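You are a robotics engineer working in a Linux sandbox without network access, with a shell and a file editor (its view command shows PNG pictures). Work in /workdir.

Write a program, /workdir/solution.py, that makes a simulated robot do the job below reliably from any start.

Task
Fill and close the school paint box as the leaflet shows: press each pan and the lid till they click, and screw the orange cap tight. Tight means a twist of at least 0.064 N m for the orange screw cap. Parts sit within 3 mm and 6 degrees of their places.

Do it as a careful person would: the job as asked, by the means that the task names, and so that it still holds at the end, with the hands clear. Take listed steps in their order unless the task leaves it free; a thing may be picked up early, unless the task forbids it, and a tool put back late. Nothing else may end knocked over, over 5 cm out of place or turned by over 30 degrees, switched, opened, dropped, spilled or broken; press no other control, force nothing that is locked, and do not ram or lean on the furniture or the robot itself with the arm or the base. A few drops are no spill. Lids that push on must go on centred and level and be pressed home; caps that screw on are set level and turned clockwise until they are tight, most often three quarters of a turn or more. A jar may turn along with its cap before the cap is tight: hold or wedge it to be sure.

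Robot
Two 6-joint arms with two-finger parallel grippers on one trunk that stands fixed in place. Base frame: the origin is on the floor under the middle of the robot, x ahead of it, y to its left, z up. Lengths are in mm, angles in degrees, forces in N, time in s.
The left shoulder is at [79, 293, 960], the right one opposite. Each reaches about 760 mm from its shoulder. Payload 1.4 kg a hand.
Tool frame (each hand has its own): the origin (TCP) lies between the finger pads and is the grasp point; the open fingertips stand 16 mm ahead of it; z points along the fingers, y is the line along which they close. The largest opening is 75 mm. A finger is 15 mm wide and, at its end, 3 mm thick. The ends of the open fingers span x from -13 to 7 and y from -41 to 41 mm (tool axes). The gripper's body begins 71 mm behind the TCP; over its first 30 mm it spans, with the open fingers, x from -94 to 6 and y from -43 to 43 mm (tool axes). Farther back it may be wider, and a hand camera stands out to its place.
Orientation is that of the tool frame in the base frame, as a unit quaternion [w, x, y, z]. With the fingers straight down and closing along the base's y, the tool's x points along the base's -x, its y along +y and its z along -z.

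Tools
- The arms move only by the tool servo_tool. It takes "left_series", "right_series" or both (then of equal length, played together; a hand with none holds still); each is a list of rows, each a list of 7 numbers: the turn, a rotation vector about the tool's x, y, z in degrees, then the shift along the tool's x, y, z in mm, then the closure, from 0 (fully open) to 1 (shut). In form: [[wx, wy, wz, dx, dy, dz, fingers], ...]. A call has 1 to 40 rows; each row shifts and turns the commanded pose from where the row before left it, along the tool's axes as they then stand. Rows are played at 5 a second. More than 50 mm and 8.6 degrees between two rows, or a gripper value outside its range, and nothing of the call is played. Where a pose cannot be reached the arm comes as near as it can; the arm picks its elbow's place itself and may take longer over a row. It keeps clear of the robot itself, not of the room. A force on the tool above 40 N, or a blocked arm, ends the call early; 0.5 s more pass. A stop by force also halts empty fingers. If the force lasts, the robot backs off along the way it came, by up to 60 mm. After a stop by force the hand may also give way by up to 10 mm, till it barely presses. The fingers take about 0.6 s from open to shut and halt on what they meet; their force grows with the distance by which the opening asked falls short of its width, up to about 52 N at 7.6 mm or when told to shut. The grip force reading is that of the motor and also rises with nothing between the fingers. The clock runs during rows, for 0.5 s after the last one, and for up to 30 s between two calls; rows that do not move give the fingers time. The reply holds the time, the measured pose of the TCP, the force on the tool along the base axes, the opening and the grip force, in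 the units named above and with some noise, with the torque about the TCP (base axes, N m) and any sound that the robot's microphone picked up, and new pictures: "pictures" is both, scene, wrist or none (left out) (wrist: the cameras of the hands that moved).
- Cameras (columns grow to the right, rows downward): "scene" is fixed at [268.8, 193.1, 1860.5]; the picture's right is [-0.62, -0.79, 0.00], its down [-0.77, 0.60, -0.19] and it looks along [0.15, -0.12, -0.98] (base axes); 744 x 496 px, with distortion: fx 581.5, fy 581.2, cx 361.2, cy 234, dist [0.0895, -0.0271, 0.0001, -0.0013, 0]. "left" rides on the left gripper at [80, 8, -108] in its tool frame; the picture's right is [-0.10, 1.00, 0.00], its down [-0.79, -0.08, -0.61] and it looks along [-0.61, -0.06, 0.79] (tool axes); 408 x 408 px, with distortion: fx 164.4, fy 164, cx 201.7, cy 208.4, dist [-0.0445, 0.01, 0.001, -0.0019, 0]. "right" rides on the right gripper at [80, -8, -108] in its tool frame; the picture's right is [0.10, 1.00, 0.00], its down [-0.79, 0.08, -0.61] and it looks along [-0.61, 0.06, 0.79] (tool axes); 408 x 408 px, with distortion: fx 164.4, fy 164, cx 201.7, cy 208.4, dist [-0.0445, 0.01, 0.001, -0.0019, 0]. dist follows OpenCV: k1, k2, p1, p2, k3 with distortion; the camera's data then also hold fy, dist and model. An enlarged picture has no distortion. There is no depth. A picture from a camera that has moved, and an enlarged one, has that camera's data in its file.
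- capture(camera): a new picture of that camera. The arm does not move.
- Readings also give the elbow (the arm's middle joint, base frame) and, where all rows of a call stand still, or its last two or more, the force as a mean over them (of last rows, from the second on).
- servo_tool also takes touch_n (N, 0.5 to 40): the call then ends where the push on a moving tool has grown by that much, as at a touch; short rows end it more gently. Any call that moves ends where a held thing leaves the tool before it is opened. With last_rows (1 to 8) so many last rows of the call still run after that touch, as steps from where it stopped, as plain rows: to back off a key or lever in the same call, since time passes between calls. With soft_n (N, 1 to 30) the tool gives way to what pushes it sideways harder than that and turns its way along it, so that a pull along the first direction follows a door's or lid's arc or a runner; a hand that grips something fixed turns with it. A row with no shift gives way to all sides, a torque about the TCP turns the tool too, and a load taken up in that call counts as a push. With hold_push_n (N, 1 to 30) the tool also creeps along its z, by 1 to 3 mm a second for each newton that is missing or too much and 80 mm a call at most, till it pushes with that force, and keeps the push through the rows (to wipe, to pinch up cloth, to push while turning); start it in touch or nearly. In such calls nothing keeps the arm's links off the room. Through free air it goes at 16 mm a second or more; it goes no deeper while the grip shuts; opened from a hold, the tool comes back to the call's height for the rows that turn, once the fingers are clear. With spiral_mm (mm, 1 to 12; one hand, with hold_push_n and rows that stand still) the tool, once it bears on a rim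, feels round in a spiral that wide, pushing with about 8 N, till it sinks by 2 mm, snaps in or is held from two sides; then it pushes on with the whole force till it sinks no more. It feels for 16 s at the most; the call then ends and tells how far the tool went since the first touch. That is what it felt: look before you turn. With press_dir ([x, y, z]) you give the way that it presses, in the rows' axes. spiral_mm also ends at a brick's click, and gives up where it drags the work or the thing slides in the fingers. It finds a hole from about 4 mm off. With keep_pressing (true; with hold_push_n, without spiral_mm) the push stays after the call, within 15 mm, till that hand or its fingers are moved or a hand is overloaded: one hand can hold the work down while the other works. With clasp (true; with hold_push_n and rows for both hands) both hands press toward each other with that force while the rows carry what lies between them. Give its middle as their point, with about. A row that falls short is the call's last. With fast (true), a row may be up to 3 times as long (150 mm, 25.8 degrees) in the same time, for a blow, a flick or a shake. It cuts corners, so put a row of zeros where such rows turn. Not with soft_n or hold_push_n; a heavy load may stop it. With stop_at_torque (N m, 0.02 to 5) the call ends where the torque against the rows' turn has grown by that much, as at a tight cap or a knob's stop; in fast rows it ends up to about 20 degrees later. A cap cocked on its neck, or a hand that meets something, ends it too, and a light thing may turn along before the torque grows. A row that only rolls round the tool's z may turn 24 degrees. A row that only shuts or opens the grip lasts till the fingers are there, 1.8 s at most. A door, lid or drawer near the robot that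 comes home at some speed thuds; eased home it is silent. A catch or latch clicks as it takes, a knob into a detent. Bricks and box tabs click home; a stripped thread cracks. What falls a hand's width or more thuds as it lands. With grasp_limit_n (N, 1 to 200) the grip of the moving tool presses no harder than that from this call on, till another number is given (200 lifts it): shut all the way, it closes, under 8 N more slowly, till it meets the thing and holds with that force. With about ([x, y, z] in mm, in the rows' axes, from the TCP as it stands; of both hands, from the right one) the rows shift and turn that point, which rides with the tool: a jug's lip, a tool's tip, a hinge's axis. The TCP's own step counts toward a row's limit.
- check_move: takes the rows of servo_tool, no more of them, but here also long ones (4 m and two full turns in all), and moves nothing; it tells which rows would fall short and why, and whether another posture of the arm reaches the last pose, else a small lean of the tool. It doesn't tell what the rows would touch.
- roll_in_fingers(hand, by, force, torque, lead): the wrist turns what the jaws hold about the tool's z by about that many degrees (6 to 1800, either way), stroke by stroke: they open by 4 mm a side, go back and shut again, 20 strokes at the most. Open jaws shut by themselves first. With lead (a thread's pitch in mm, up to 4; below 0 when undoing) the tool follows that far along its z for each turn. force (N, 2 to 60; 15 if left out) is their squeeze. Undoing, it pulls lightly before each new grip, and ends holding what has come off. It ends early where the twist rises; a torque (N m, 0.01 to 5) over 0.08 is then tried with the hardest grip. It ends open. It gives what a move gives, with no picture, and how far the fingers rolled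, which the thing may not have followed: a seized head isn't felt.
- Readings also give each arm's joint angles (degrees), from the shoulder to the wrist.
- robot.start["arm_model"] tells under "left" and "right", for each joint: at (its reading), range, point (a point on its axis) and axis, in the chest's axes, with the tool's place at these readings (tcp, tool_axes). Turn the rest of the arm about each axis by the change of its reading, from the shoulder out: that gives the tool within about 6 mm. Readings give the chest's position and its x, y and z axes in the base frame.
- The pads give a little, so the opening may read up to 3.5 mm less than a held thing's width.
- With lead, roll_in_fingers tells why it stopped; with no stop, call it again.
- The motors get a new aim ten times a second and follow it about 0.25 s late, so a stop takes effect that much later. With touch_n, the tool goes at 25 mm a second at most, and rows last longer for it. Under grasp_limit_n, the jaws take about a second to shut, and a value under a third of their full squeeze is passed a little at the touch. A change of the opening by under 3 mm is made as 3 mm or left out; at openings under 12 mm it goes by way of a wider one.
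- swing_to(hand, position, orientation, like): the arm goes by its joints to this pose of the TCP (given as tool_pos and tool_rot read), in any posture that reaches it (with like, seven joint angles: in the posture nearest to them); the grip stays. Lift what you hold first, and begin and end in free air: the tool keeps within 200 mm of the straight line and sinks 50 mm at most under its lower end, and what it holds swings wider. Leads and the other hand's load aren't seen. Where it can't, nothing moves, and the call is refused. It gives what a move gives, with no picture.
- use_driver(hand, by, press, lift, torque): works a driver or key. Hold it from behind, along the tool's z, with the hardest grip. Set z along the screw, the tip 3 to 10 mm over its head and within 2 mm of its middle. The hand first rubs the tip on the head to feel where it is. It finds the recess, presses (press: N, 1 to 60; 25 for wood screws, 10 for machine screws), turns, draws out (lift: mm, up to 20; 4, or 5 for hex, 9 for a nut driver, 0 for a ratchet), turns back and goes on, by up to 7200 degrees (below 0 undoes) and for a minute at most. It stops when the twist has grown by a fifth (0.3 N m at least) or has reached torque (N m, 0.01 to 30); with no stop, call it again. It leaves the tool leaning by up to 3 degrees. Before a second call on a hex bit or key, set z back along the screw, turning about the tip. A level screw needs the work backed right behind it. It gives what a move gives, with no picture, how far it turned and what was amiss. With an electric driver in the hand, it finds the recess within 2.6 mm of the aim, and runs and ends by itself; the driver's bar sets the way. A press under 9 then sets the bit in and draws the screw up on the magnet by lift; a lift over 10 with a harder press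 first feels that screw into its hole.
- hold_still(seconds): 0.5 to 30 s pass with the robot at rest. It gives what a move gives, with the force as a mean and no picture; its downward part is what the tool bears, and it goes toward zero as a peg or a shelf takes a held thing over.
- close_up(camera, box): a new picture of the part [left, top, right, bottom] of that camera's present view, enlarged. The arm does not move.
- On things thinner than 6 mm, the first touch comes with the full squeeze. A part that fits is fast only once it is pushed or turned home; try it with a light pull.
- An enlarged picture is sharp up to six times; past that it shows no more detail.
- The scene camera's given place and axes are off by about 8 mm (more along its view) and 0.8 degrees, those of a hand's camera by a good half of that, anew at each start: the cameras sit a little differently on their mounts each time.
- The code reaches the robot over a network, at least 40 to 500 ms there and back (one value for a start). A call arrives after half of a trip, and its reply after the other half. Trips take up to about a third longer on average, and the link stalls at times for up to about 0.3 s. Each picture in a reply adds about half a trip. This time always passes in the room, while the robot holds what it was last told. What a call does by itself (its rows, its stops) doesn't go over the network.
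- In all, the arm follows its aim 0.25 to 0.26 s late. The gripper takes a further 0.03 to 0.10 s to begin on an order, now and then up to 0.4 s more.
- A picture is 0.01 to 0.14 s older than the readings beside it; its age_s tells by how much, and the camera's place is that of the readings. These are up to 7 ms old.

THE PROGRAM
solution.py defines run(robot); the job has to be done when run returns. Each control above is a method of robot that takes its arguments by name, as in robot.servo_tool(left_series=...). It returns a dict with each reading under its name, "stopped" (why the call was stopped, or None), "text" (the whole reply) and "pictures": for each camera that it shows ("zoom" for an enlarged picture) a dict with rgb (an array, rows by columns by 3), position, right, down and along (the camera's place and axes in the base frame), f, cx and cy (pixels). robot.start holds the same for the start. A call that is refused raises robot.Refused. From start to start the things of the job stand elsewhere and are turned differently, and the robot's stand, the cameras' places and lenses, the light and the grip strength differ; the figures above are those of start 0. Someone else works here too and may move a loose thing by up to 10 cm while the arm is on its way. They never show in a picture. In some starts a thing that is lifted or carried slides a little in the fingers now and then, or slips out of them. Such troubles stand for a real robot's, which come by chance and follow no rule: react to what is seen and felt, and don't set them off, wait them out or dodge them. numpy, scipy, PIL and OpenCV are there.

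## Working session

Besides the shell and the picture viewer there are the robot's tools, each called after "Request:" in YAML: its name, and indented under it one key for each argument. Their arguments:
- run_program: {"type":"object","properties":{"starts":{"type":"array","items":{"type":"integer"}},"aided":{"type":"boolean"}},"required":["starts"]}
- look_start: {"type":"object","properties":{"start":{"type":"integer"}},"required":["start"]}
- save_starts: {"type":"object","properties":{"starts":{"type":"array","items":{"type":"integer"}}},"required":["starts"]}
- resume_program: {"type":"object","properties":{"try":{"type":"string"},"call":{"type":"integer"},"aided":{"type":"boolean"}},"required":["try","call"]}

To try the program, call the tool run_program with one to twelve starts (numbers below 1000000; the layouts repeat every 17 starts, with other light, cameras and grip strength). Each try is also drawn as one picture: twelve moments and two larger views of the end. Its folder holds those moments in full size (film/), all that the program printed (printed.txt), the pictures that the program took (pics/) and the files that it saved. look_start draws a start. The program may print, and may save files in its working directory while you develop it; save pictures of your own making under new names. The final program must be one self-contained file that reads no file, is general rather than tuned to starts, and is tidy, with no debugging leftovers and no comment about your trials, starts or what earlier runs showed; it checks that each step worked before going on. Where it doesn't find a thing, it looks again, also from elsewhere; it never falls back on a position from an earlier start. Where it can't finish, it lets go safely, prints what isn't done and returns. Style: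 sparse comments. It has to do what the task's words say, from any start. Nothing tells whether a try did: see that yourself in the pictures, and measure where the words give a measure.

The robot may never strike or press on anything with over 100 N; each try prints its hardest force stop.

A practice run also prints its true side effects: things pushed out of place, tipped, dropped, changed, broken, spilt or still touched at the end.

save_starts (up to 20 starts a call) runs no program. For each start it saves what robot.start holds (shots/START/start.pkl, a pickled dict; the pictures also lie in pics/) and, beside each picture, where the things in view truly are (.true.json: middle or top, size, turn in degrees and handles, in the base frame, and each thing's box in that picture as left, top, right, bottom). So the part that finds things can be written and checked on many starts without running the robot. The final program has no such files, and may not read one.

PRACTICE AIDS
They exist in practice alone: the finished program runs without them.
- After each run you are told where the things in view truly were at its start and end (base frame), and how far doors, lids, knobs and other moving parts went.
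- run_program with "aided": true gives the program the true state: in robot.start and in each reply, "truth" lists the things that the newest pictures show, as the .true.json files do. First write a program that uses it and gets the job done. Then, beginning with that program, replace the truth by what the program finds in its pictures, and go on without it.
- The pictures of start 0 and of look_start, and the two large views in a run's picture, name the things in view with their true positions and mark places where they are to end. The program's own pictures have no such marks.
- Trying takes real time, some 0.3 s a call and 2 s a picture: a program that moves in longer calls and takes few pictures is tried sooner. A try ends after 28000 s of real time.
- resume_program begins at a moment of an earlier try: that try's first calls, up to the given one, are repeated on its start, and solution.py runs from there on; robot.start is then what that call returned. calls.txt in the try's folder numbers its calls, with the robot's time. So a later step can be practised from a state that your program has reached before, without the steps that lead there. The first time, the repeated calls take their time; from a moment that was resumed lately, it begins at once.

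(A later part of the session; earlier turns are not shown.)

```bash
cd /workdir && cat src/60_bench.py src/70_job.py
```

```text
# ---------------------------------------------------------------- the bench and what is on it

IN_FRONT = (500.0, 40.0, 752.0)  # the middle of the table area in which the box is looked for


class Part:
    """A loose part: where it lies, or which arm holds it and how, and the colours seen of its paint."""

    def __init__(self, shape, place):
        self.shape, self.pose = shape, place
        self.holder, self.hold, self.width, self.home, self.paints = None, None, 0.0, False, []

    @property
    def spot(self):
        return self.pose[:3, 3]

    def cover(self, terrain):
        for hull in self.shape.hulls:
            terrain.add(apply(self.pose, hull))

    def unlikeness(self, other):
        return norm(np.median(self.paints, 0) - np.median(other.paints, 0)) if self.paints and other.paints else 0.3

    def note_paint(self, view, place):
        paint = paint_seen(view, place) if self.shape is PAN else None
        if paint is not None:
            self.paints.append(paint)


class Bench:
    """Both arms, and what is known of the things in front of them."""

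    def __init__(self, robot):
        self.robot, self.parts = robot, []
        self.arms = [Arm(robot, hand, pose(None, IN_FRONT)) for hand in HANDS]
        self.fixed = furniture(pose(None, IN_FRONT))
        self.ceiling = 60.0  # how high things that are not yet found may stand

    def terrain(self, without=None):
        terrain = self.fixed.copy()
        for part in self.parts:
            if part is not without and part.holder is None:
                part.cover(terrain)
        return terrain

    def airspace(self):
        terrain = self.terrain().widened(10)
        return Terrain(np.maximum(terrain.height, self.ceiling)) if self.missing() else terrain

    def missing(self):
        have = collections.Counter(part.shape for part in self.parts)
        return list((collections.Counter(step.shape for step in STEPS) - have).elements())

    def park(self, arm):
        side = SIDE[arm.hand]
        if not arm.parked:
            arm.travel(inv(arm.cal.box) @ pose(facing(side * 50, 10), (245, side * 520, 930)), self.airspace(), opening=OPEN)
        arm.parked = True

    def use(self, arm):
        for other in self.arms:
            if other is not arm:
                self.park(other)
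        arm.parked = False
        return arm

    def nearest_arm(self, point):
        return self.arms[int(apply(self.arms[0].cal.box, [point])[0, 1] < 0)]

    def go_and_see(self, arm, point, distance, earlier=(), lean=-Z):
        """Takes the arm to where it sees the point, steeply and unlike the earlier lines of sight."""
        terrain, options = self.airspace(), []
        for scale, slant in itertools.product((1, 1.3, 1.7), (20, 5)):
            tools, sight, way = arm.vantages(point, scale * distance, terrain, slant)
            cost = 3 * (1 - sight @ lean) + way / 300 + 1.2 * (scale - 1) + (slant < 20) * 0.1
            for before in earlier:
                cost += 2 * np.exp(-(norm(sight - before) / 0.4) ** 2)
            options += zip(cost, tools, sight)
        if not options:
            raise Failure("there is no place to look from")
        _, tool, sight = min(options, key=lambda option: option[0])
        self.use(arm).travel(tool, terrain, opening=OPEN)
        return sight

    def landmarks(self, view):
        """The edges of the box and of the pans that have clicked into it, as far as no part hides them."""
        pans = [part for part in self.parts if part.home and part.shape is PAN]
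        frames = BOX_EDGES
        for pan in pans:
            frames = frames[(abs(frames.points - pan.spot)[:, :2] > np.divide(PAN_SLOT, 2) + 0.5).any(1)]
        cakes = [PAN.edges(view, pan.pose).placed(pan.pose) for pan in pans]
        edges = Edges.join([frames] + [cake[cake.points[:, 2] > 17.5][::2] for cake in cakes])
        for part in self.parts:
            place = view.tool @ part.hold if part.holder is view.arm else part.pose
            if norm(place[:2, 3]) < 220:
                edges = edges[~part.shape.hides(place, view.eye, edges.points + 0.7 * unit(view.eye - edges.points))]
        return edges

    def sight_box(self, arm, middle=None, radius=0.0, learn=True):
        """A picture of the box or a part of it, with the camera's pose corrected by it if view.sure."""
        view = arm.look(corners((-62, -110, 10), (62, 110, 10)), 5) if middle is None else arm.look(middle, radius)
        view.sure = arm.find_box(view, self.landmarks(view), learn)
        return view

    def locate_box(self):
        earlier = []
        for arm, shift in zip(self.arms * 3, (0, 0, 150, -150, 300, -300)):
            earlier.append(self.go_and_see(arm, shift * Y, 380, earlier))
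            wide = arm.look(shift * Y, 260)
            for guess in box_guesses(wide, 200 + abs(shift), 3.0):
                close = arm.look(apply(guess, corners((-62, -110, 10), (62, 110, 10))), 25)
                fit = Fit(lambda *_: BOX_EDGES, [close], guess, sigmas(15, 4), (10, 8, 6, 4, 2, 1, 1))
                if fit.share > 0.75 and fit.support > 100:
                    box = pose(None, IN_FRONT + fit.pose[:3, 3] * (1, 1, 0))
                    for each in self.arms:
                        each.cal.box = box
                    self.fixed = furniture(box)
                    return
        raise Failure("the box was not found")

    def start_up(self):
        for arm in self.arms:
            self.park(arm)
            arm.find_fingers()
        self.locate_box()
        for arm in self.arms:
            earlier = []
            for distance in (260, 200, 380, 200, 260):
                earlier.append(self.go_and_see(arm, 0 * X, distance, earlier))
                self.sight_box(arm)
            if len(arm.cal.sightings) < 3:
                raise Failure(f"the {arm.hand} camera does not make out the box")

    def two_views(self, point, distance, radius):
        arm, earlier, views = self.nearest_arm(point), [], []
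        for _ in range(2):
            earlier.append(self.go_and_see(arm, point, distance, earlier))
            views.append(arm.look(point, radius))
        return views

    def add(self, shape, views, fit):
        """Takes a part into the list, unless it is there already."""
        if any(norm(part.spot - fit.pose[:3, 3]) < 12 for part in self.parts):
            return
        part = Part(shape, fit.pose)
        for k, view in enumerate(views):
            part.note_paint(view, fit.seen_by(view, k))
        if shape not in self.missing():
            twins = [other for other in self.parts if other.shape is shape and not other.home]
            if not twins:
                return
            self.parts.remove(min(twins, key=part.unlikeness))
        self.parts.append(part)

    def inspect(self, point):
        views = self.two_views(point, 210, 42)
        found = identify(views, point)
        if found:
            self.add(found[0], views, found[1])

    def explained(self, point):
        """Whether a known part, or the box, accounts for edges around this point."""
        inside = [abs(apply(inv(part.pose), [point])[0]) < part.shape.half + 9 for part in self.parts]
        return (abs(point[:2]) < BOX_HALF + 12).all() or any(flags.all() for flags in inside)

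    def scan(self, points, least=0.35, earlier=()):
        """Looks at the table around these points, and inspects what it finds there until no part is missing."""
        tiles = []
        for point in points:
            arm = self.nearest_arm(point)
            self.go_and_see(arm, point, 300, earlier)
            if norm(point) < 300:
                self.sight_box(arm)
            tiles.append((arm.look(point, 125), point))
        for view, _ in tiles:
            view.cam = view.arm.cal.camera(view.q)
        for shape in STREAKS:
            streaks = [streak(view, point, 150, *STREAKS[shape][:2]) for view, point in tiles if shape in self.missing()]
            for length, place in sorted(streaks, key=lambda found: -found[0])[:3]:
                if length and shape in self.missing():
                    radius = norm(shape.half) + 15
                    views = self.two_views(place[:3, 3], 2 * radius, radius)
                    fit = fit_long(shape, views, place[:3, 3])
                    if fit and fit.share > 0.55:
                        self.add(shape, views, fit)
        spots = [(score * (0.6 if point[0] < -232 else 1), point) for view, middle in tiles
                 for score, point in enclosed_spots(view, middle, 150) if -260 < point[0] < 165]
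        queue = []
        for score, point in sorted(spots, key=lambda spot: -spot[0]):
            if score > least and not self.explained(point) and all(norm(point - other) > 24 for other in queue):
                queue.append(point)
        count = len(self.missing())
        for point in sorted(queue[:count], key=lambda p: p[1]) + queue[count:count + 8]:
            if any(shape in SKETCHES for shape in self.missing()) and not self.explained(point):
                self.inspect(point)

    def survey(self):
        """Searches the whole table, each time from other places, until all parts are found."""
        for shift, least, earlier in ((0, 0.35, ()), (75, 0.25, [-Z]), (-40, 0.2, [unit(X - Z)])):
            if self.missing():
                rows = [y + shift for y in (380, 230, 80, -80, -230, -380)] + [-455] * (shift > 0)
                self.scan([np.array([x, y, 0.0]) for y in rows for x in (-145, 40)], least, earlier)
        if self.missing():
            raise Failure("not found: " + ", ".join(shape.name for shape in self.missing()))
        self.ceiling = 30.0

    def look_again(self, part):
        """Finds a part anew that is not, or may not be, as it was last seen."""
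        self.parts.remove(part)
        point = part.spot * (1, 1, 0) + 6 * Z
        if part.shape in SKETCHES:
            self.inspect(point)
        for offsets in ([0 * X], [90 * Y, -90 * Y]):
            if self.missing():
                self.scan([point + offset for offset in offsets])
        self.survey()

    def part_for(self, step):
        """The part that a step asks for. Pans are told apart by matching all their colours at once."""
        parts = [part for part in self.parts if part.shape is step.shape and not part.home]
        if step.shape is not PAN:
            return parts[0]
        names = list(PAINTS)[-len(parts):]
        costs = [[norm(np.median(part.paints, 0) - PAINTS[name]) ** 2 if part.paints else 0 for part in parts] for name in names]
        return parts[linear_sum_assignment(costs)[1][0]]


# ---------------------------------------------------------------- the job

def widest_opening(tool, width, terrain, gaps):
    fitting = [extra for extra in gaps if terrain.clearance(apply(tool, hand_points(width + extra))) > 0]
    return min(width + max(fitting, default=min(gaps)), OPEN)


class Job:
    def __init__(self, robot):
        self.bench, self.done = Bench(robot), []

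    def carry_out(self):
        self.bench.start_up()
        self.bench.survey()
        for step in STEPS:
            self.fit_in(step)
            if step.shape is CAP:
                self.tighten(self.bench.part_for(step))
            self.done.append(step)

    def fit_in(self, step):
        """Moves the step's part, one transfer at a time, until it is seen to sit in its place."""
        bench, failed = self.bench, []
        for _ in range(14):
            held = [part for part in bench.parts if part.holder]
            part = held[0] if held else bench.part_for(step)
            plan = Plan(bench.arms, bench.terrain(part), part.shape, step.goal)
            try:
                if not part.holder:
                    self.take(part, plan, step, failed)
                if self.deliver(part, plan, step):
                    return
            except Setback:
                self.recover(part)
        raise Failure(f"the {step.name} does not go in")

    def recover(self, part):
        for arm in self.bench.arms:
            if not arm.parked:
                if part.holder is arm and arm.opening < part.width - 7:
                    part.holder, part.pose = None, arm.tool @ part.hold
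                if part.holder is not arm:
                    arm.grip(max(arm.asked, 30), may_stop=True)
                arm.slide(raised(arm.tool, 35), pace=12, may_stop=True)
        if not part.holder:
            self.bench.look_again(part)

    def take(self, part, plan, step, failed):
        arm, place, number = plan.first_grasp(part.pose, part.shape is not PAN or bool(part.paints), failed)
        grasp, part.width = plan.grasps.tools[number], plan.grasps.widths[number]
        failed.append(place @ grasp)
        opening = widest_opening(place @ grasp, part.width, plan.roomy, (7, 10, 14))
        self.bench.use(arm).travel(backed(place @ grasp, 32), self.bench.airspace(), opening=opening)
        for height in (12, 0, 0):
            view = arm.look(apply(place, part.shape.corners), 12 if height else 6)
            fit = track(part.shape, view, place, sigmas((4, 4, 2.5), (2, 2, 5)), Z)
            if fit.share < 0.5:
                raise Setback("the part is not where it was")
            place = fit.pose
            part.note_paint(view, place)
            if norm(gap(arm.tool, place @ grasp)[:3]) > 1.2:
                arm.slide(backed(place @ grasp, height), pace=10)
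                arm.settle()
        arm.grip(0, grasp_limit_n=step.grip)
        if abs(arm.opening - part.width + 1.5) > 4.5:
            arm.let_go(opening)
            raise Setback("the fingers missed the part")
        part.pose, part.holder, part.hold = place, arm, inv(arm.tool) @ place
        arm.slide(raised(arm.cal.tool(arm.goal), 30), pace=12)
        self.check_hold(part)

    def check_hold(self, part):
        """Measures how the part sits between the fingers."""
        arm = part.holder
        view = arm.look(apply(arm.tool @ part.hold, part.shape.corners), 7)
        view.cam = arm.cal.mount()
        fit = track(part.shape, view, part.hold, sigmas((2.5, 1.5, 2.5), (2, 6, 2)), Y)
        if fit.share > 0.5:
            part.hold = fit.pose

    def deliver(self, part, plan, step):
        """Takes the held part to its goal, or else to a spot on the board. Returns whether it is home."""
        direct, goal = plan.to_goal(part.holder, part.hold, part.width)
        detour, place = plan.to_spot(part.holder, part.hold, part.width)
        if direct <= min(detour, 99) and part is self.bench.part_for(step) and (part.shape is not PAN or part.paints):
            return self.insert(part, plan, step, goal)
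        self.put_down(part, plan, part.pose if place is None else place)
        return False

    def bring(self, part, place):
        carried = apply(part.hold, part.shape.rim)
        part.holder.travel(place @ inv(part.hold), self.bench.airspace(), carried, above=20)
        self.check_hold(part)

    def release(self, part, terrain, gaps):
        arm = part.holder
        part.pose, part.holder = arm.tool @ part.hold, None
        arm.let_go(widest_opening(arm.tool, part.width, terrain, gaps))
        arm.rise(32)

    def put_down(self, part, plan, place):
        arm = part.holder
        self.bring(part, raised(place, 22))
        arm.slide(raised(place, 5) @ inv(part.hold), pace=10)
        arm.settle(1.5)
        arm.slide(raised(place, -3) @ inv(part.hold), pace=3)
        self.release(part, plan.roomy, (7, 10, 16))
        if np.sort(abs(part.pose[2, :3]))[1] > 0.12:
            self.bench.look_again(part)

    def offset(self, part, place, learn=True):
        """The step from where the held part is seen to be to the given pose."""
        arm = part.holder
        self.check_hold(part)
        view = self.bench.sight_box(arm, place[:3, 3], max(75, norm(part.shape.half)), learn)
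        return gap(view.tool @ part.hold, place)

    def insert(self, part, plan, step, goal):
        arm, hover = part.holder, raised(goal, step.depth + 6)
        self.bring(part, raised(goal, 28))
        self.bench.sight_box(arm, goal[:3, 3], 110)
        clicks = arm.clicks
        for radius in (1.2, 1.8, 2.4):
            if not np.isfinite(plan.to_goal(arm, part.hold, part.width)[0]):
                raise Setback("the part has slid in the fingers")
            self.line_up(part, hover)
            arm.wiggle_down(step.depth + 12, radius)
            miss = self.offset(part, goal, learn=False)
            if arm.clicks > clicks or (miss[2] > -0.55 * step.depth and norm(miss[:2]) < 2.5):
                break
            arm.slide(raised(arm.cal.tool(arm.goal), step.depth + 12), pace=6)
        else:
            raise Setback("the part does not enter its place")
        if part.shape in CLICKING and arm.clicks == clicks:
            arm.press(goal[:3, 3], (6, 12, 16, 19, 22, 25))
        self.release(part, plan.terrain, (3.5, 5, 7, 10))
        part.pose, part.home = goal, part.shape is not CAP
        return True

    def line_up(self, part, place):
        arm = part.holder
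        arm.slide(place @ inv(part.hold), pace=10)
        arm.settle()
        for _ in range(4):
            miss = self.offset(part, place)
            if abs(miss[:2]).max() < 0.6 and abs(miss[2]) < 2 and abs(miss[3:]).max() * norm(part.shape.half) < 0.8:
                break
            arm.nudge(0.7 * carry_over(place[:3, 3], arm.tool[:3, 3]) @ miss)
            arm.follow([arm.goal])

    def stroke_for(self, cap):
        """The arm and the tool poses, in clockwise order, with which the cap can be turned farthest at a time."""
        grasps, terrain, options = grasps_of(CAP), self.bench.terrain(cap).widened(1), []
        angles = -np.arange(48) * TURN_STEP * DEG
        tools = pose(rot(Z, angles), cap.spot - 2 * Z)[:, None] @ grasps.tools
        for arm in self.bench.arms:
            costs = strain(arm, tools, grasps.widths, terrain, (0, 9, 12), 2) + grasps.costs
            worst = costs
            for length in range(1, 19):
                worst = np.maximum(worst, np.roll(costs, -length, 0))
                first, grasp = np.unravel_index(worst.argmin(), worst.shape)
                options.append((worst.min() + 16 / length, arm, np.roll(tools[:, grasp], -first, 0)[:length + 1]))
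        cost, arm, stroke = min(options, key=lambda option: option[0])
        if not np.isfinite(cost):
            raise Failure("no hand can turn the cap")
        return arm, pose(None, 2 * Z - cap.spot) @ stroke

    def tighten(self, cap):
        """Turns the cap stroke by stroke, with a light push, until it has sunk and resists."""
        arm, stroke = self.stroke_for(cap)
        opening, turned, stops = 2 * CAP.half[0] + 9, 0.0, 0
        self.bench.use(arm).travel(pose(None, cap.spot + 25 * Z) @ stroke[0], self.bench.airspace(), opening=opening)
        while stops < 2:
            if turned > 1100 * DEG:
                raise Failure("the cap does not get tight")
            for _ in range(3):
                fit = track(CAP, arm.look(apply(cap.pose, CAP.corners), 8), cap.pose, sigmas((3, 3, 1.5), 1), Z)
                if fit.share > 0.5:
                    cap.pose = pose(None, fit.pose[:3, 3])
                if norm(gap(arm.tool, cap.pose @ stroke[0])[:3]) < 1:
                    break
                arm.slide(cap.pose @ stroke[0], pace=8)
                arm.settle()
            arm.grip(0, grasp_limit_n=24)
            start, commands = arm.tool, []
            for arm.goal in arm.cal.joints(cap.pose @ stroke)[0]:
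                commands.append(arm.goal + arm.trim + arm.load(-4 * Z, cap.spot))
            arm.play(commands[:1] * 2)
            stop = arm.play(commands[1:] + commands[-1:] * 2, may_stop=True, stop_at_torque=0.16)
            angle = -gap(start, arm.tool)[5]
            turned, stops = turned + angle, stops + 1 if stop else 0
            arm.let_go(opening)
            back = stroke[:max(round(angle / (TURN_STEP * DEG)), 1)][::-1]
            arm.follow(arm.cal.joints(cap.pose @ back)[0])
            arm.settle()
        arm.rise(32)
        cap.home = True

    def stand_clear(self):
        for arm in self.bench.arms:
            self.bench.park(arm)


def run(robot):
    job = Job(robot)
    try:
        job.carry_out()
    except (Failure, Setback, robot.Refused) as reason:
        print(f"Stopped: {reason}. Not done:", ", ".join(step.name for step in STEPS[len(job.done):]))
    job.stand_clear()
```

```bash
cd /workdir && cat dev/dbg.py dev/build.py dev/v5.py dev/lib.py dev/lay.py dev/p1.py dev/p2.py
```

```text
import pickle,time,inspect as _insp,traceback
np.set_printoptions(precision=1,suppress=True,linewidth=200)
LOG=[]; OUT=open('trace.txt','w',buffering=1); JOB=[None]; CALLS=[0]; BRIEF=[]
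def dg(s): return np.r_[s[:3],s[3:]/DEG]
def now(): return max(a.reply['time'] for a in JOB[0].bench.arms) if JOB[0] else 0
def P(*a): print(f'[{now():.0f}|{len(LOG)}]',*a,file=OUT)
def B(*a): P('**',*a); BRIEF.append(f'[{now():.0f}] '+' '.join(map(str,a)))
def tl(T): return round(np.arccos(np.clip(-T[2,2],-1,1))/DEG)
def wrap(owner,name,before=None,after=None):
    f=getattr(owner,name) if not isinstance(owner,dict) else owner[name]
    def g(*a,**k):
        if before: before(*a,**k)
        r=f(*a,**k)
        if after: after(r,*a,**k)
        return r
    if isinstance(owner,dict): owner[name]=g
    else: setattr(owner,name,g)
def callers():
    f=_insp.currentframe(); o=[]
    while f:
        if f.f_code.co_name not in('g','callers','<lambda>','_look','_play','_sb'): o.append(f.f_code.co_name)
        f=f.f_back
    return o
def _v(r,self,pic,cam): self.jpg=cv2.imencode('.jpg',pic['rgb'][...,::-1],[1,95,cv2.IMWRITE_JPEG_SAMPLING_FACTOR,cv2.IMWRITE_JPEG_SAMPLING_FACTOR_444])[1]
wrap(View,'__init__',after=_v)
def _look(v,self,*a,**k):
    v.log=dict(tag='<'.join(callers()[:2]),jpg=v.jpg,bgr=True,f=v.f,centre=v.centre,cam=v.cam,tool=v.tool,opening=v.opening,hand=self.hand,q=v.q,time=self.reply['time']); LOG.append(v.log)
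wrap(Arm,'look',after=_look)
def _track(f,shape,v,place,*a):
    v.log.update(uv=v.pixels(shape.edges(v,f.pose).placed(f.pose).points)[0].astype('f4'),share=f.share,shape=shape.name,start=place,pose=f.pose,fcam=v.cam)
    P('   track',v.log['tag'],round(f.share,2),f.count,dg(gap(place,f.pose)),'open',v.opening)
wrap(globals(),'track',after=_track)
def _box(ok,self,v,edges,learn=True):
    v.log.update(uv=v.pixels(edges.points)[0].astype('f4'),share=v.fit.share,ok=ok,learn=learn,fcam=v.cam,info=v.fit.info)
    P('   box',self.hand[0],ok,round(v.fit.share,2),v.fit.count,dg(gap(np.eye(4),v.fit.pose)))
wrap(Arm,'find_box',after=_box)
def _id(r,views,point):
    for k,v in enumerate(views):
        v.log.update(spot=point)
        if r: T=r[1].seen_by(v,k); v.log.update(uv=v.pixels(r[0].edges(v,T).placed(T).points)[0].astype('f4'),share=r[1].share,shape=r[0].name,pose=r[1].pose)
    P('  identify',point,r and (r[0].name,round(r[1].share,2),r[1].pose[:3,3],180-tl(r[1].pose)))
wrap(globals(),'identify',after=_id)
def _note(r,self,reply):
    ex=[l[:110] for l in reply['text'].split('\n') if l and not l.startswith(('time','left_','right_','chest','left joints','right joints'))]
    if JOB[0] and (reply.get('stopped') or any('heard' in e or 'reach' in e for e in ex)): (P if all('snap' in e or 'torque' in e for e in ex) else B)('  !!',self.hand,callers()[2:5],ex)
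wrap(Arm,'note',after=_note)
def FM(a): return np.array(a.reply[a.hand+'_wrist_force']),np.array(a.reply[a.hand+'_moment'])*100
wrap(Job,'__init__',after=lambda r,s,robot:JOB.__setitem__(0,s))
wrap(Job,'fit_in',before=lambda s,step:P('=====',step.name,'cpu',round(time.process_time())))
wrap(Plan,'first_grasp',after=lambda r,s,place,*a:P('plan',r[0].hand,'at',place[:3,3],'w',s.grasps.widths[r[2]],'tilt',tl(r[1]@s.grasps.tools[r[2]]),'cost',round(s.cost,1),'g',s.grasps.tools[r[2]][:3,3]))
wrap(Job,'take',after=lambda r,s,part,*a:P(' taken',part.holder.opening,'paint',part.paints and (np.median(part.paints,0)*100).round()))
wrap(Job,'put_down',before=lambda s,part,plan,place:P(' put_down',place[:3,3],'tilt',tl(place@inv(part.hold)),'up',place[2,:3]))
wrap(Job,'insert',before=lambda s,part,plan,step,goal:P(' insert tilt',tl(goal@inv(part.hold))))
wrap(Job,'offset',after=lambda r,s,part,*a,**k:P('  offset',dg(r),'F',FM(part.holder)[0]))
wrap(Arm,'press',after=lambda r,a,*x:P('  pressed clicks',a.clicks,*FM(a)))
wrap(Arm,'let_go',before=lambda a,o:P('  let_go',o,*FM(a)))
wrap(Bench,'look_again',before=lambda s,part:P(' look_again',part.shape.name,part.spot))
wrap(Bench,'scan',before=lambda s,pts,*a:P(' scan',len(pts),[x.name for x in s.missing()]))
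wrap(Job,'stroke_for',after=lambda r,s,cap:P(' stroke',r[0].hand,len(r[1]),tl(r[1][0]),r[1][0][:3,3]))
def _sb(self,*a): Exception.__init__(self,*a); B('SETBACK',str(a[0])[:90],callers()[:4])
Setback.__init__=_sb
def save(**kw): pickle.dump(LOG,open('log.pkl','wb'))
_run=run
def run(robot):
    try: _run(robot)
    except Exception: B(traceback.format_exc()[-700:])
    finally:
        save(); print('\n'.join(BRIEF[:8])); print('done',len(JOB[0].done),'cpu',round(time.process_time()),'clicks',sum(a.clicks for a in JOB[0].bench.arms))
import glob,sys
s=''.join(open(f).read() for f in sorted(glob.glob('/workdir/src/[0-9]*.py')))
for f in sys.argv[1:]: s+='\n\n'+open(f).read()
open('/workdir/solution.py','w').write(s); compile(s,'solution.py','exec'); print(len(s.split('\n')),'lines')
from lib import *
L=load(glob.glob('runs/'+sys.argv[1])[0]+'/log.pkl'); idx=[]
for a in sys.argv[2:]:
    idx+=list(range(*map(int,a.split(':')))) if ':' in a else [int(a)]
ims=[]
for i in idx:
    l=L[i]; im=gam(cv2.imdecode(l['jpg'],1)[...,::-1].copy())
    for u in l.get('uv',[]):
        if abs(u).max()<2000: cv2.circle(im,tuple((u*16).round().astype(int).tolist()),12,(255,0,0),-1,cv2.LINE_AA,4)
    ims.append(im)
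mont(ims,'pics/a.png',min(4,len(ims)),[f"{i} {L[i]['tag']} {L[i].get('share') or 0:.2f}" for i in idx])
import pickle,glob,sys,time,os
sys.path.insert(0,'/workdir/dev')
from mont import *
exec(compile(''.join(open(f).read() for f in sorted(glob.glob('/workdir/src/[0-9]*.py'))),'/workdir/dev/_all.py','exec'))
open('/workdir/dev/_all.py','w').write(''.join(open(f).read() for f in sorted(glob.glob('/workdir/src/[0-9]*.py'))))
np.set_printoptions(precision=2,suppress=True,linewidth=200)
def rtool(r,h):
    q=r[h+'_tool_rot']; return pose(Rotation.from_quat([*q[1:],q[0]]).as_matrix(),r[h+'_tool_pos'])
def pcam(p):
    return pose(Rotation.from_matrix(np.array([p['right'],p['down'],p['along']]).T).as_matrix(),p['position'])
def load(p): return pickle.load(open(p,'rb'))
def draw(view,edges,scale=2,col=(255,0,0),im=None,g=.7):
    if im is None:
        im=gam(view.rgb.clip(0,255),g); im[view.clear<.5]=(im[view.clear<.5]*.7+[0,30,0]).astype('u1')
        im=cv2.resize(im,None,fx=scale,fy=scale,interpolation=cv2.INTER_CUBIC)
    if edges is not None:
      pts=edges.points if hasattr(edges,'points') else edges
      for u in view.pixels(pts)[0]:
        if abs(u).max()<5000: cv2.circle(im,tuple((((u+.5)*scale-.5)*16).round().astype(int).tolist()),16,col,-1,cv2.LINE_AA,4)
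    return im
def dg(s): return np.r_[s[:3],s[3:]/DEG]
def lview(l,block=True):
    if 'rgb' not in l: l['rgb']=cv2.imdecode(l['jpg'],1)[...,::-1 if l.get('bgr') else 1].copy()
    v=View(dict(rgb=l['rgb'],f=l['f'],cx=l['centre'][0]+.5,cy=l['centre'][1]+.5),l['cam']); v.tool=l['tool']; v.opening=l['opening']; v.raw=l['rgb']
    if block: v.block_fingers(l['tool'],l['opening'])
    return v
import json,glob,numpy as np
def layout(s):
    T={}
    for f in glob.glob(f'/workdir/shots/{s}/pics/*.true.json'):
        d=json.load(open(f))
        d=d if isinstance(d,list) else d.get('things',d)
        for t in d: T[t['name']]=t
    return T
if __name__=='__main__':
  for s in range(17):
    T=layout(s)
    O=np.array(T['paint brush']['centre'])+[75,-280,-12] if 'paint brush' in T else None
    print(s,'O',O,len(T))
    if O is None: O=np.zeros(3)
    print('   ',' '.join(f"{n.split()[0][:3] if 'pan' in n else n.split()[-1][:4].upper()}({c[0]:.0f},{c[1]:.0f},{c[2]:.0f}{'|%d'%t['tilt'] if t.get('tilt',0)>3 else ''})" for n,t in T.items() for c in [np.array(t['centre'])-O] if n!='paint brush'))
from lib import *
from lay import layout
from multiprocessing import Pool
cv2.setNumThreads(1)
class FakeArm(Arm):
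    def __init__(s,hand,box): s.hand=hand; s.cal=Calibration(hand,box,np.eye(4))
GOALS=[(s.name.split()[0] if s.shape is PAN else s.shape.name,s.shape,s.goal) for s in STEPS]
def parts_of(s):
    R=[r for r in load('dev/r10.pkl') if r[0]==s]; P={}
    for _,name,p,t,r,c,dt in R:
        if r and (t or r[0]=='cap'):
            sh={x.name:x for x in SKETCHES}[r[0]]; T=r[2].copy(); T[2,3]-=.7; P[name.split()[0] if sh is PAN else sh.name]=Part(sh,T)
    if s==7: P['cap']=Part(CAP,pose(rot(Y,39*DEG),(129,-29,3)))
    P['brush']=Part(BRUSH,pose(rot(X,-np.pi/2),(-75,280,12.4)))
    l={12:((65,376,14),(-5.7,-4,0)),2:((82,368,19),(3,-2,151)),3:((57,304,17.7),(0,0,169)),4:((90,358,15),(-3,0,-86)),7:((80,366,15),(-3,0,-96)),10:((100,390,15),(0,0,-170))}.get(s,((41,285,17.7),(0,0,0)))
    P['lid']=Part(LID,pose(rot(Z,l[1][2]*DEG),l[0])); return P
def tilt(T): return round(np.arccos(-T[2,2])/DEG)
def work(s):
    O=np.array(layout(s)['paint brush']['centre'])+[75,-280,-12]; box=pose(None,O); arms=[FakeArm(h,box) for h in HANDS]; fixed=furniture(box); P=parts_of(s); out=f'{s} {O[:2]}: '; t0=time.time(); n=0; el=0
    for name,sh,goal in GOALS:
        p=P[name]; out+=f'| {name[:3]} '
        for step in range(5):
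            ter=fixed.copy(); [o.cover(ter) for o in P.values() if o is not p]; n+=1
            plan=Plan(arms,ter,sh,goal)
            try: a,T,k=plan.first_grasp(p.pose)
            except Failure: out+='FAIL '; p.pose=goal; break
            G=plan.grasps; H=inv(G.tools[k]); c1,T1=plan.to_goal(a,H,G.widths[k]); c2,T2=plan.to_spot(a,H,G.widths[k]); el=max(el,a.room(T@G.tools[k])[0][2]/DEG)
            out+=f'{a.hand[0]}{G.widths[k]:.0f}:{tilt(T@G.tools[k])}>'
            if c1<=c2: out+=f'G{tilt(T1@G.tools[k])}({plan.cost:.1f}) '; p.pose=goal; break
            out+=f'{tilt(T2@G.tools[k])}({plan.cost:.1f}) '; f=settling(sh,T2[2,:3])[0]; R=RESTS[f::6]; R=R[np.einsum('ij,rij->r',T2[:3,:3],R).argmax()]; p.pose=pose(R,(*T2[:2,3],sh.half[f%3]))
    return out+f' n={n} t={time.time()-t0:.0f} elbow {el:.0f}'
if __name__=='__main__':
    for sh in (PAN,WELL,CAP,BRUSH,ERASER,DABBER,LID):
        t=time.time(); G=grasps_of(sh); print(sh.name,len(G.tools),len(G.grasp),round(time.time()-t,1),end='; ')
    with Pool(2) as pool:
        for o in pool.imap(work,map(int,sys.argv[1:])): print(o)
from p1 import *
s=int(sys.argv[1]); name=sys.argv[2]
O=np.array(layout(s)['paint brush']['centre'])+[75,-280,-12]; box=pose(None,O); arms=[FakeArm(h,box) for h in HANDS]; fixed=furniture(box); P=parts_of(s)
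for n,sh,goal in GOALS:
    if n==name: break
    P[n].pose=goal
ter=fixed.copy(); [o.cover(ter) for o in P.values() if o is not P[name]]
plan=Plan(arms,ter,sh,goal); G=plan.grasps
print('finish',np.isfinite(plan.finish).sum(1),'onward',np.isfinite(plan.onward).sum(1),len(plan.spots))
for tag,T in (('goal',goal),('pick',P[name].pose)):
  tools=((T@pose(sh.turns))[:,None]@G.tools).reshape(-1,4,4); w=np.tile(G.widths,len(sh.turns))
  for a in arms:
    m=a.room(tools)[1]; ok=(m>-8)&(tools[:,2,2]<-.5); R={}
    for k in np.where(ok)[0]:
        pts=apply(tools[k],hand_points(w[k]+1)); c=pts[:,2]-ter.at(pts); key=(tilt(tools[k]),round(np.arctan2(-tools[k][0,1],tools[k][1,1])/DEG))
        if key not in R or min(c.min(),m[k])>min(R[key][:2]): R[key]=(round(c.min(),1),round(m[k]),hand_points(w[k]+1)[c.argmin()].round().tolist())
    print(tag,a.hand,R)
```

Request:
run_program:
  starts: [15,5]

```text
start 15: the program ran to its end; ended at 846 s after 725 calls; force stops 0; side effects: none; picture: runs/021_start15/film.png
truly, at the start (base frame, mm): paint brush middle [351.0, 270.0, 764.0], turned -90.0 degrees; yellow dabber middle [292.0, 376.0, 761.0], turned -177.0 degrees; green eraser middle [273.0, 166.0, 759.0], turned 13.0 degrees; square water well middle [272.0, 107.0, 764.0], turned 38.0 degrees; white paint pan middle [260.0, -408.0, 755.0], turned 72.0 degrees; yellow paint pan middle [363.0, -329.0, 759.0], turned -36.0 degrees; orange paint pan middle [521.0, -237.0, 759.0], turned 8.0 degrees; red paint pan middle [362.0, -273.0, 759.0], turned 171.0 degrees; pink paint pan middle [491.0, -424.0, 759.0], turned -113.0 degrees; purple paint pan middle [344.0, -396.0, 759.0], turned -18.0 degrees; blue paint pan middle [474.0, -252.0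, 759.0], turned 79.0 degrees; teal paint pan middle [530.0, -319.0, 759.0], turned 28.0 degrees; green paint pan middle [278.0, -274.0, 759.0], turned 97.0 degrees; brown paint pan middle [454.0, -187.0, 759.0], turned 53.0 degrees; grey paint pan middle [455.0, -369.0, 759.0], turned -30.0 degrees; black paint pan middle [254.0, -349.0, 747.0], turned -11.0 degrees
truly, at the end (base frame, mm): paint brush middle [351.0, 270.0, 764.0], turned -90.0 degrees; yellow dabber middle [292.0, 376.0, 761.0], turned -177.0 degrees; green eraser middle [273.0, 166.0, 759.0], turned 13.0 degrees; square water well middle [272.0, 107.0, 764.0], turned 38.0 degrees; white paint pan middle [469.0, 86.0, 764.0], turned -91.0 degrees; yellow paint pan middle [469.0, 58.0, 764.0], turned -90.0 degrees; orange paint pan middle [469.0, 30.0, 764.0], turned 91.0 degrees; red paint pan middle [321.0, -57.0, 759.0], turned 1.0 degrees; pink paint pan middle [491.0, -424.0, 759.0], turned -113.0 degrees; purple paint pan middle [344.0, -396.0, 759.0], turned -18.0 degrees; blue paint pan middle [474.0, -252.0, 759.0], turned 79.0 degrees; teal paint pan middle [454.0, -301.0, 759.0], turned 17.0 degrees; green paint pan middle [278.0, -274.0, 759.0], turned 97.0 degrees; brown paint pan middle [454.0, -187.0, 759.0], turned 53.0 degrees; grey paint pan middle [455.0, -369.0, 759.0], turned -30.0 degrees; black paint pan middle [254.0, -349.0, 747.0], turned -11.0 degrees
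Stopped: the red pan does not go in. Not done: red pan, pink pan, purple pan, blue pan, teal pan, green pan, brown pan, grey pan, black pan, water well, cap, brush, eraser, dabber, lid
[312] SETBACK the part has slid in the fingers ['insert', 'deliver', 'fit_in', 'carry_out']
[523] SETBACK the part has slid in the fingers ['insert', 'deliver', 'fit_in', 'carry_out']
[529]   !! right ['follow', 'slide', 'put_down'] ["right hand out of reach, approached as far as the arm can: row 2 (row 2: the arm would meet the robot's body; "]
[529] SETBACK out of reach ['play', 'follow', 'slide', 'put_down']
[547] SETBACK the part has slid in the fingers ['insert', 'deliver', 'fit_in', 'carry_out']
[595] SETBACK the part has slid in the fingers ['insert', 'deliver', 'fit_in', 'carry_out']
[670] SETBACK the part does not enter its place ['insert', 'deliver', 'fit_in', 'carry_out']
[681] SETBACK the part has slid in the fingers ['insert', 'deliver', 'fit_in', 'carry_out']
done 3 cpu 48 clicks 3

start 5: the program ran to its end; ended at 1703 s after 1187 calls; force stops 1, the hardest at 48 N; side effects: none; picture: runs/021_start5/film.png
truly, at the start (base frame, mm): paint brush middle [351.0, 370.0, 764.0], turned -90.0 degrees; yellow dabber middle [294.0, 227.0, 761.0], turned -33.0 degrees; green eraser middle [307.0, 153.0, 759.0], turned 25.0 degrees; square water well middle [251.0, 290.0, 758.0], turned -1.0 degrees; white paint pan middle [238.0, -143.0, 747.0], turned -42.0 degrees; yellow paint pan middle [363.0, -236.0, 759.0], turned 21.0 degrees; orange paint pan middle [497.0, -99.0, 759.0], turned 52.0 degrees; red paint pan middle [410.0, -95.0, 759.0], turned -90.0 degrees; pink paint pan middle [434.0, -223.0, 759.0], turned 150.0 degrees; purple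 paint pan middle [500.0, -163.0, 759.0], turned -28.0 degrees; blue paint pan middle [237.0, -200.0, 747.0], turned 154.0 degrees; teal paint pan middle [341.0, -323.0, 759.0], turned -96.0 degrees; green paint pan middle [284.0, -184.0, 759.0], turned -88.0 degrees; brown paint pan middle [241.0, -255.0, 747.0], turned 65.0 degrees; grey paint pan middle [306.0, -251.0, 759.0], turned -147.0 degrees; black paint pan middle [402.0, -290.0, 759.0], turned -115.0 degrees
truly, at the end (base frame, mm): paint brush middle [351.0, 370.0, 764.0], turned -90.0 degrees; yellow dabber middle [294.0, 227.0, 761.0], turned -33.0 degrees; green eraser middle [307.0, 153.0, 759.0], turned 25.0 degrees; square water well middle [245.0, 289.0, 752.0], turned 0.0 degrees; white paint pan middle [197.0, 0.0, 760.0], turned 165.0 degrees; yellow paint pan middle [224.0, -6.0, 761.0], turned 166.0 degrees; orange paint pan middle [252.0, -13.0, 763.0], turned -14.0 degrees; red paint pan middle [279.0, -19.0, 764.0], turned -13.0 degrees; pink paint pan middle [306.0, -26.0, 767.0], turned 166.0 degrees; purple paint pan middle [333.0, -33.0, 767.0], turned 166.0 degrees; blue paint pan middle [237.0, -200.0, 747.0], turned 154.0 degrees; teal paint pan middle [412.0, 186.0, 759.0], turned -90.0 degrees; green paint pan middle [286.0, -183.0, 759.0], turned -85.0 degrees; brown paint pan middle [241.0, -255.0, 747.0], turned 65.0 degrees; grey paint pan middle [306.0, -250.0, 759.0], turned -147.0 degrees; black paint pan middle [402.0, -290.0, 759.0], turned -115.0 degrees
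Stopped: it found no way there; nothing moved. Not done: teal pan, green pan, brown pan, grey pan, black pan, water well, cap, brush, eraser, dabber, lid
[247]   !! left ['follow', 'travel', 'take'] ["left hand out of reach, approached as far as the arm can: row 24 (row 24: the arm would meet the robot's body;"]
[247] SETBACK out of reach ['play', 'follow', 'travel', 'take']
[273]   !! left ['follow', 'travel', 'take'] ["left hand out of reach, approached as far as the arm can: row 25 (row 25: the arm would meet the robot's body;"]
[273] SETBACK out of reach ['play', 'follow', 'travel', 'take']
[298]   !! left ['follow', 'travel', 'take'] ["left hand out of reach, approached as far as the arm can: row 25 (row 25: the arm would meet the robot's body;"]
[298] SETBACK out of reach ['play', 'follow', 'travel', 'take']
[469] SETBACK the part has slid in the fingers ['insert', 'deliver', 'fit_in', 'carry_out']
[596] SETBACK the part does not enter its place ['insert', 'deliver', 'fit_in', 'carry_out']
done 7 cpu 87 clicks 5
```

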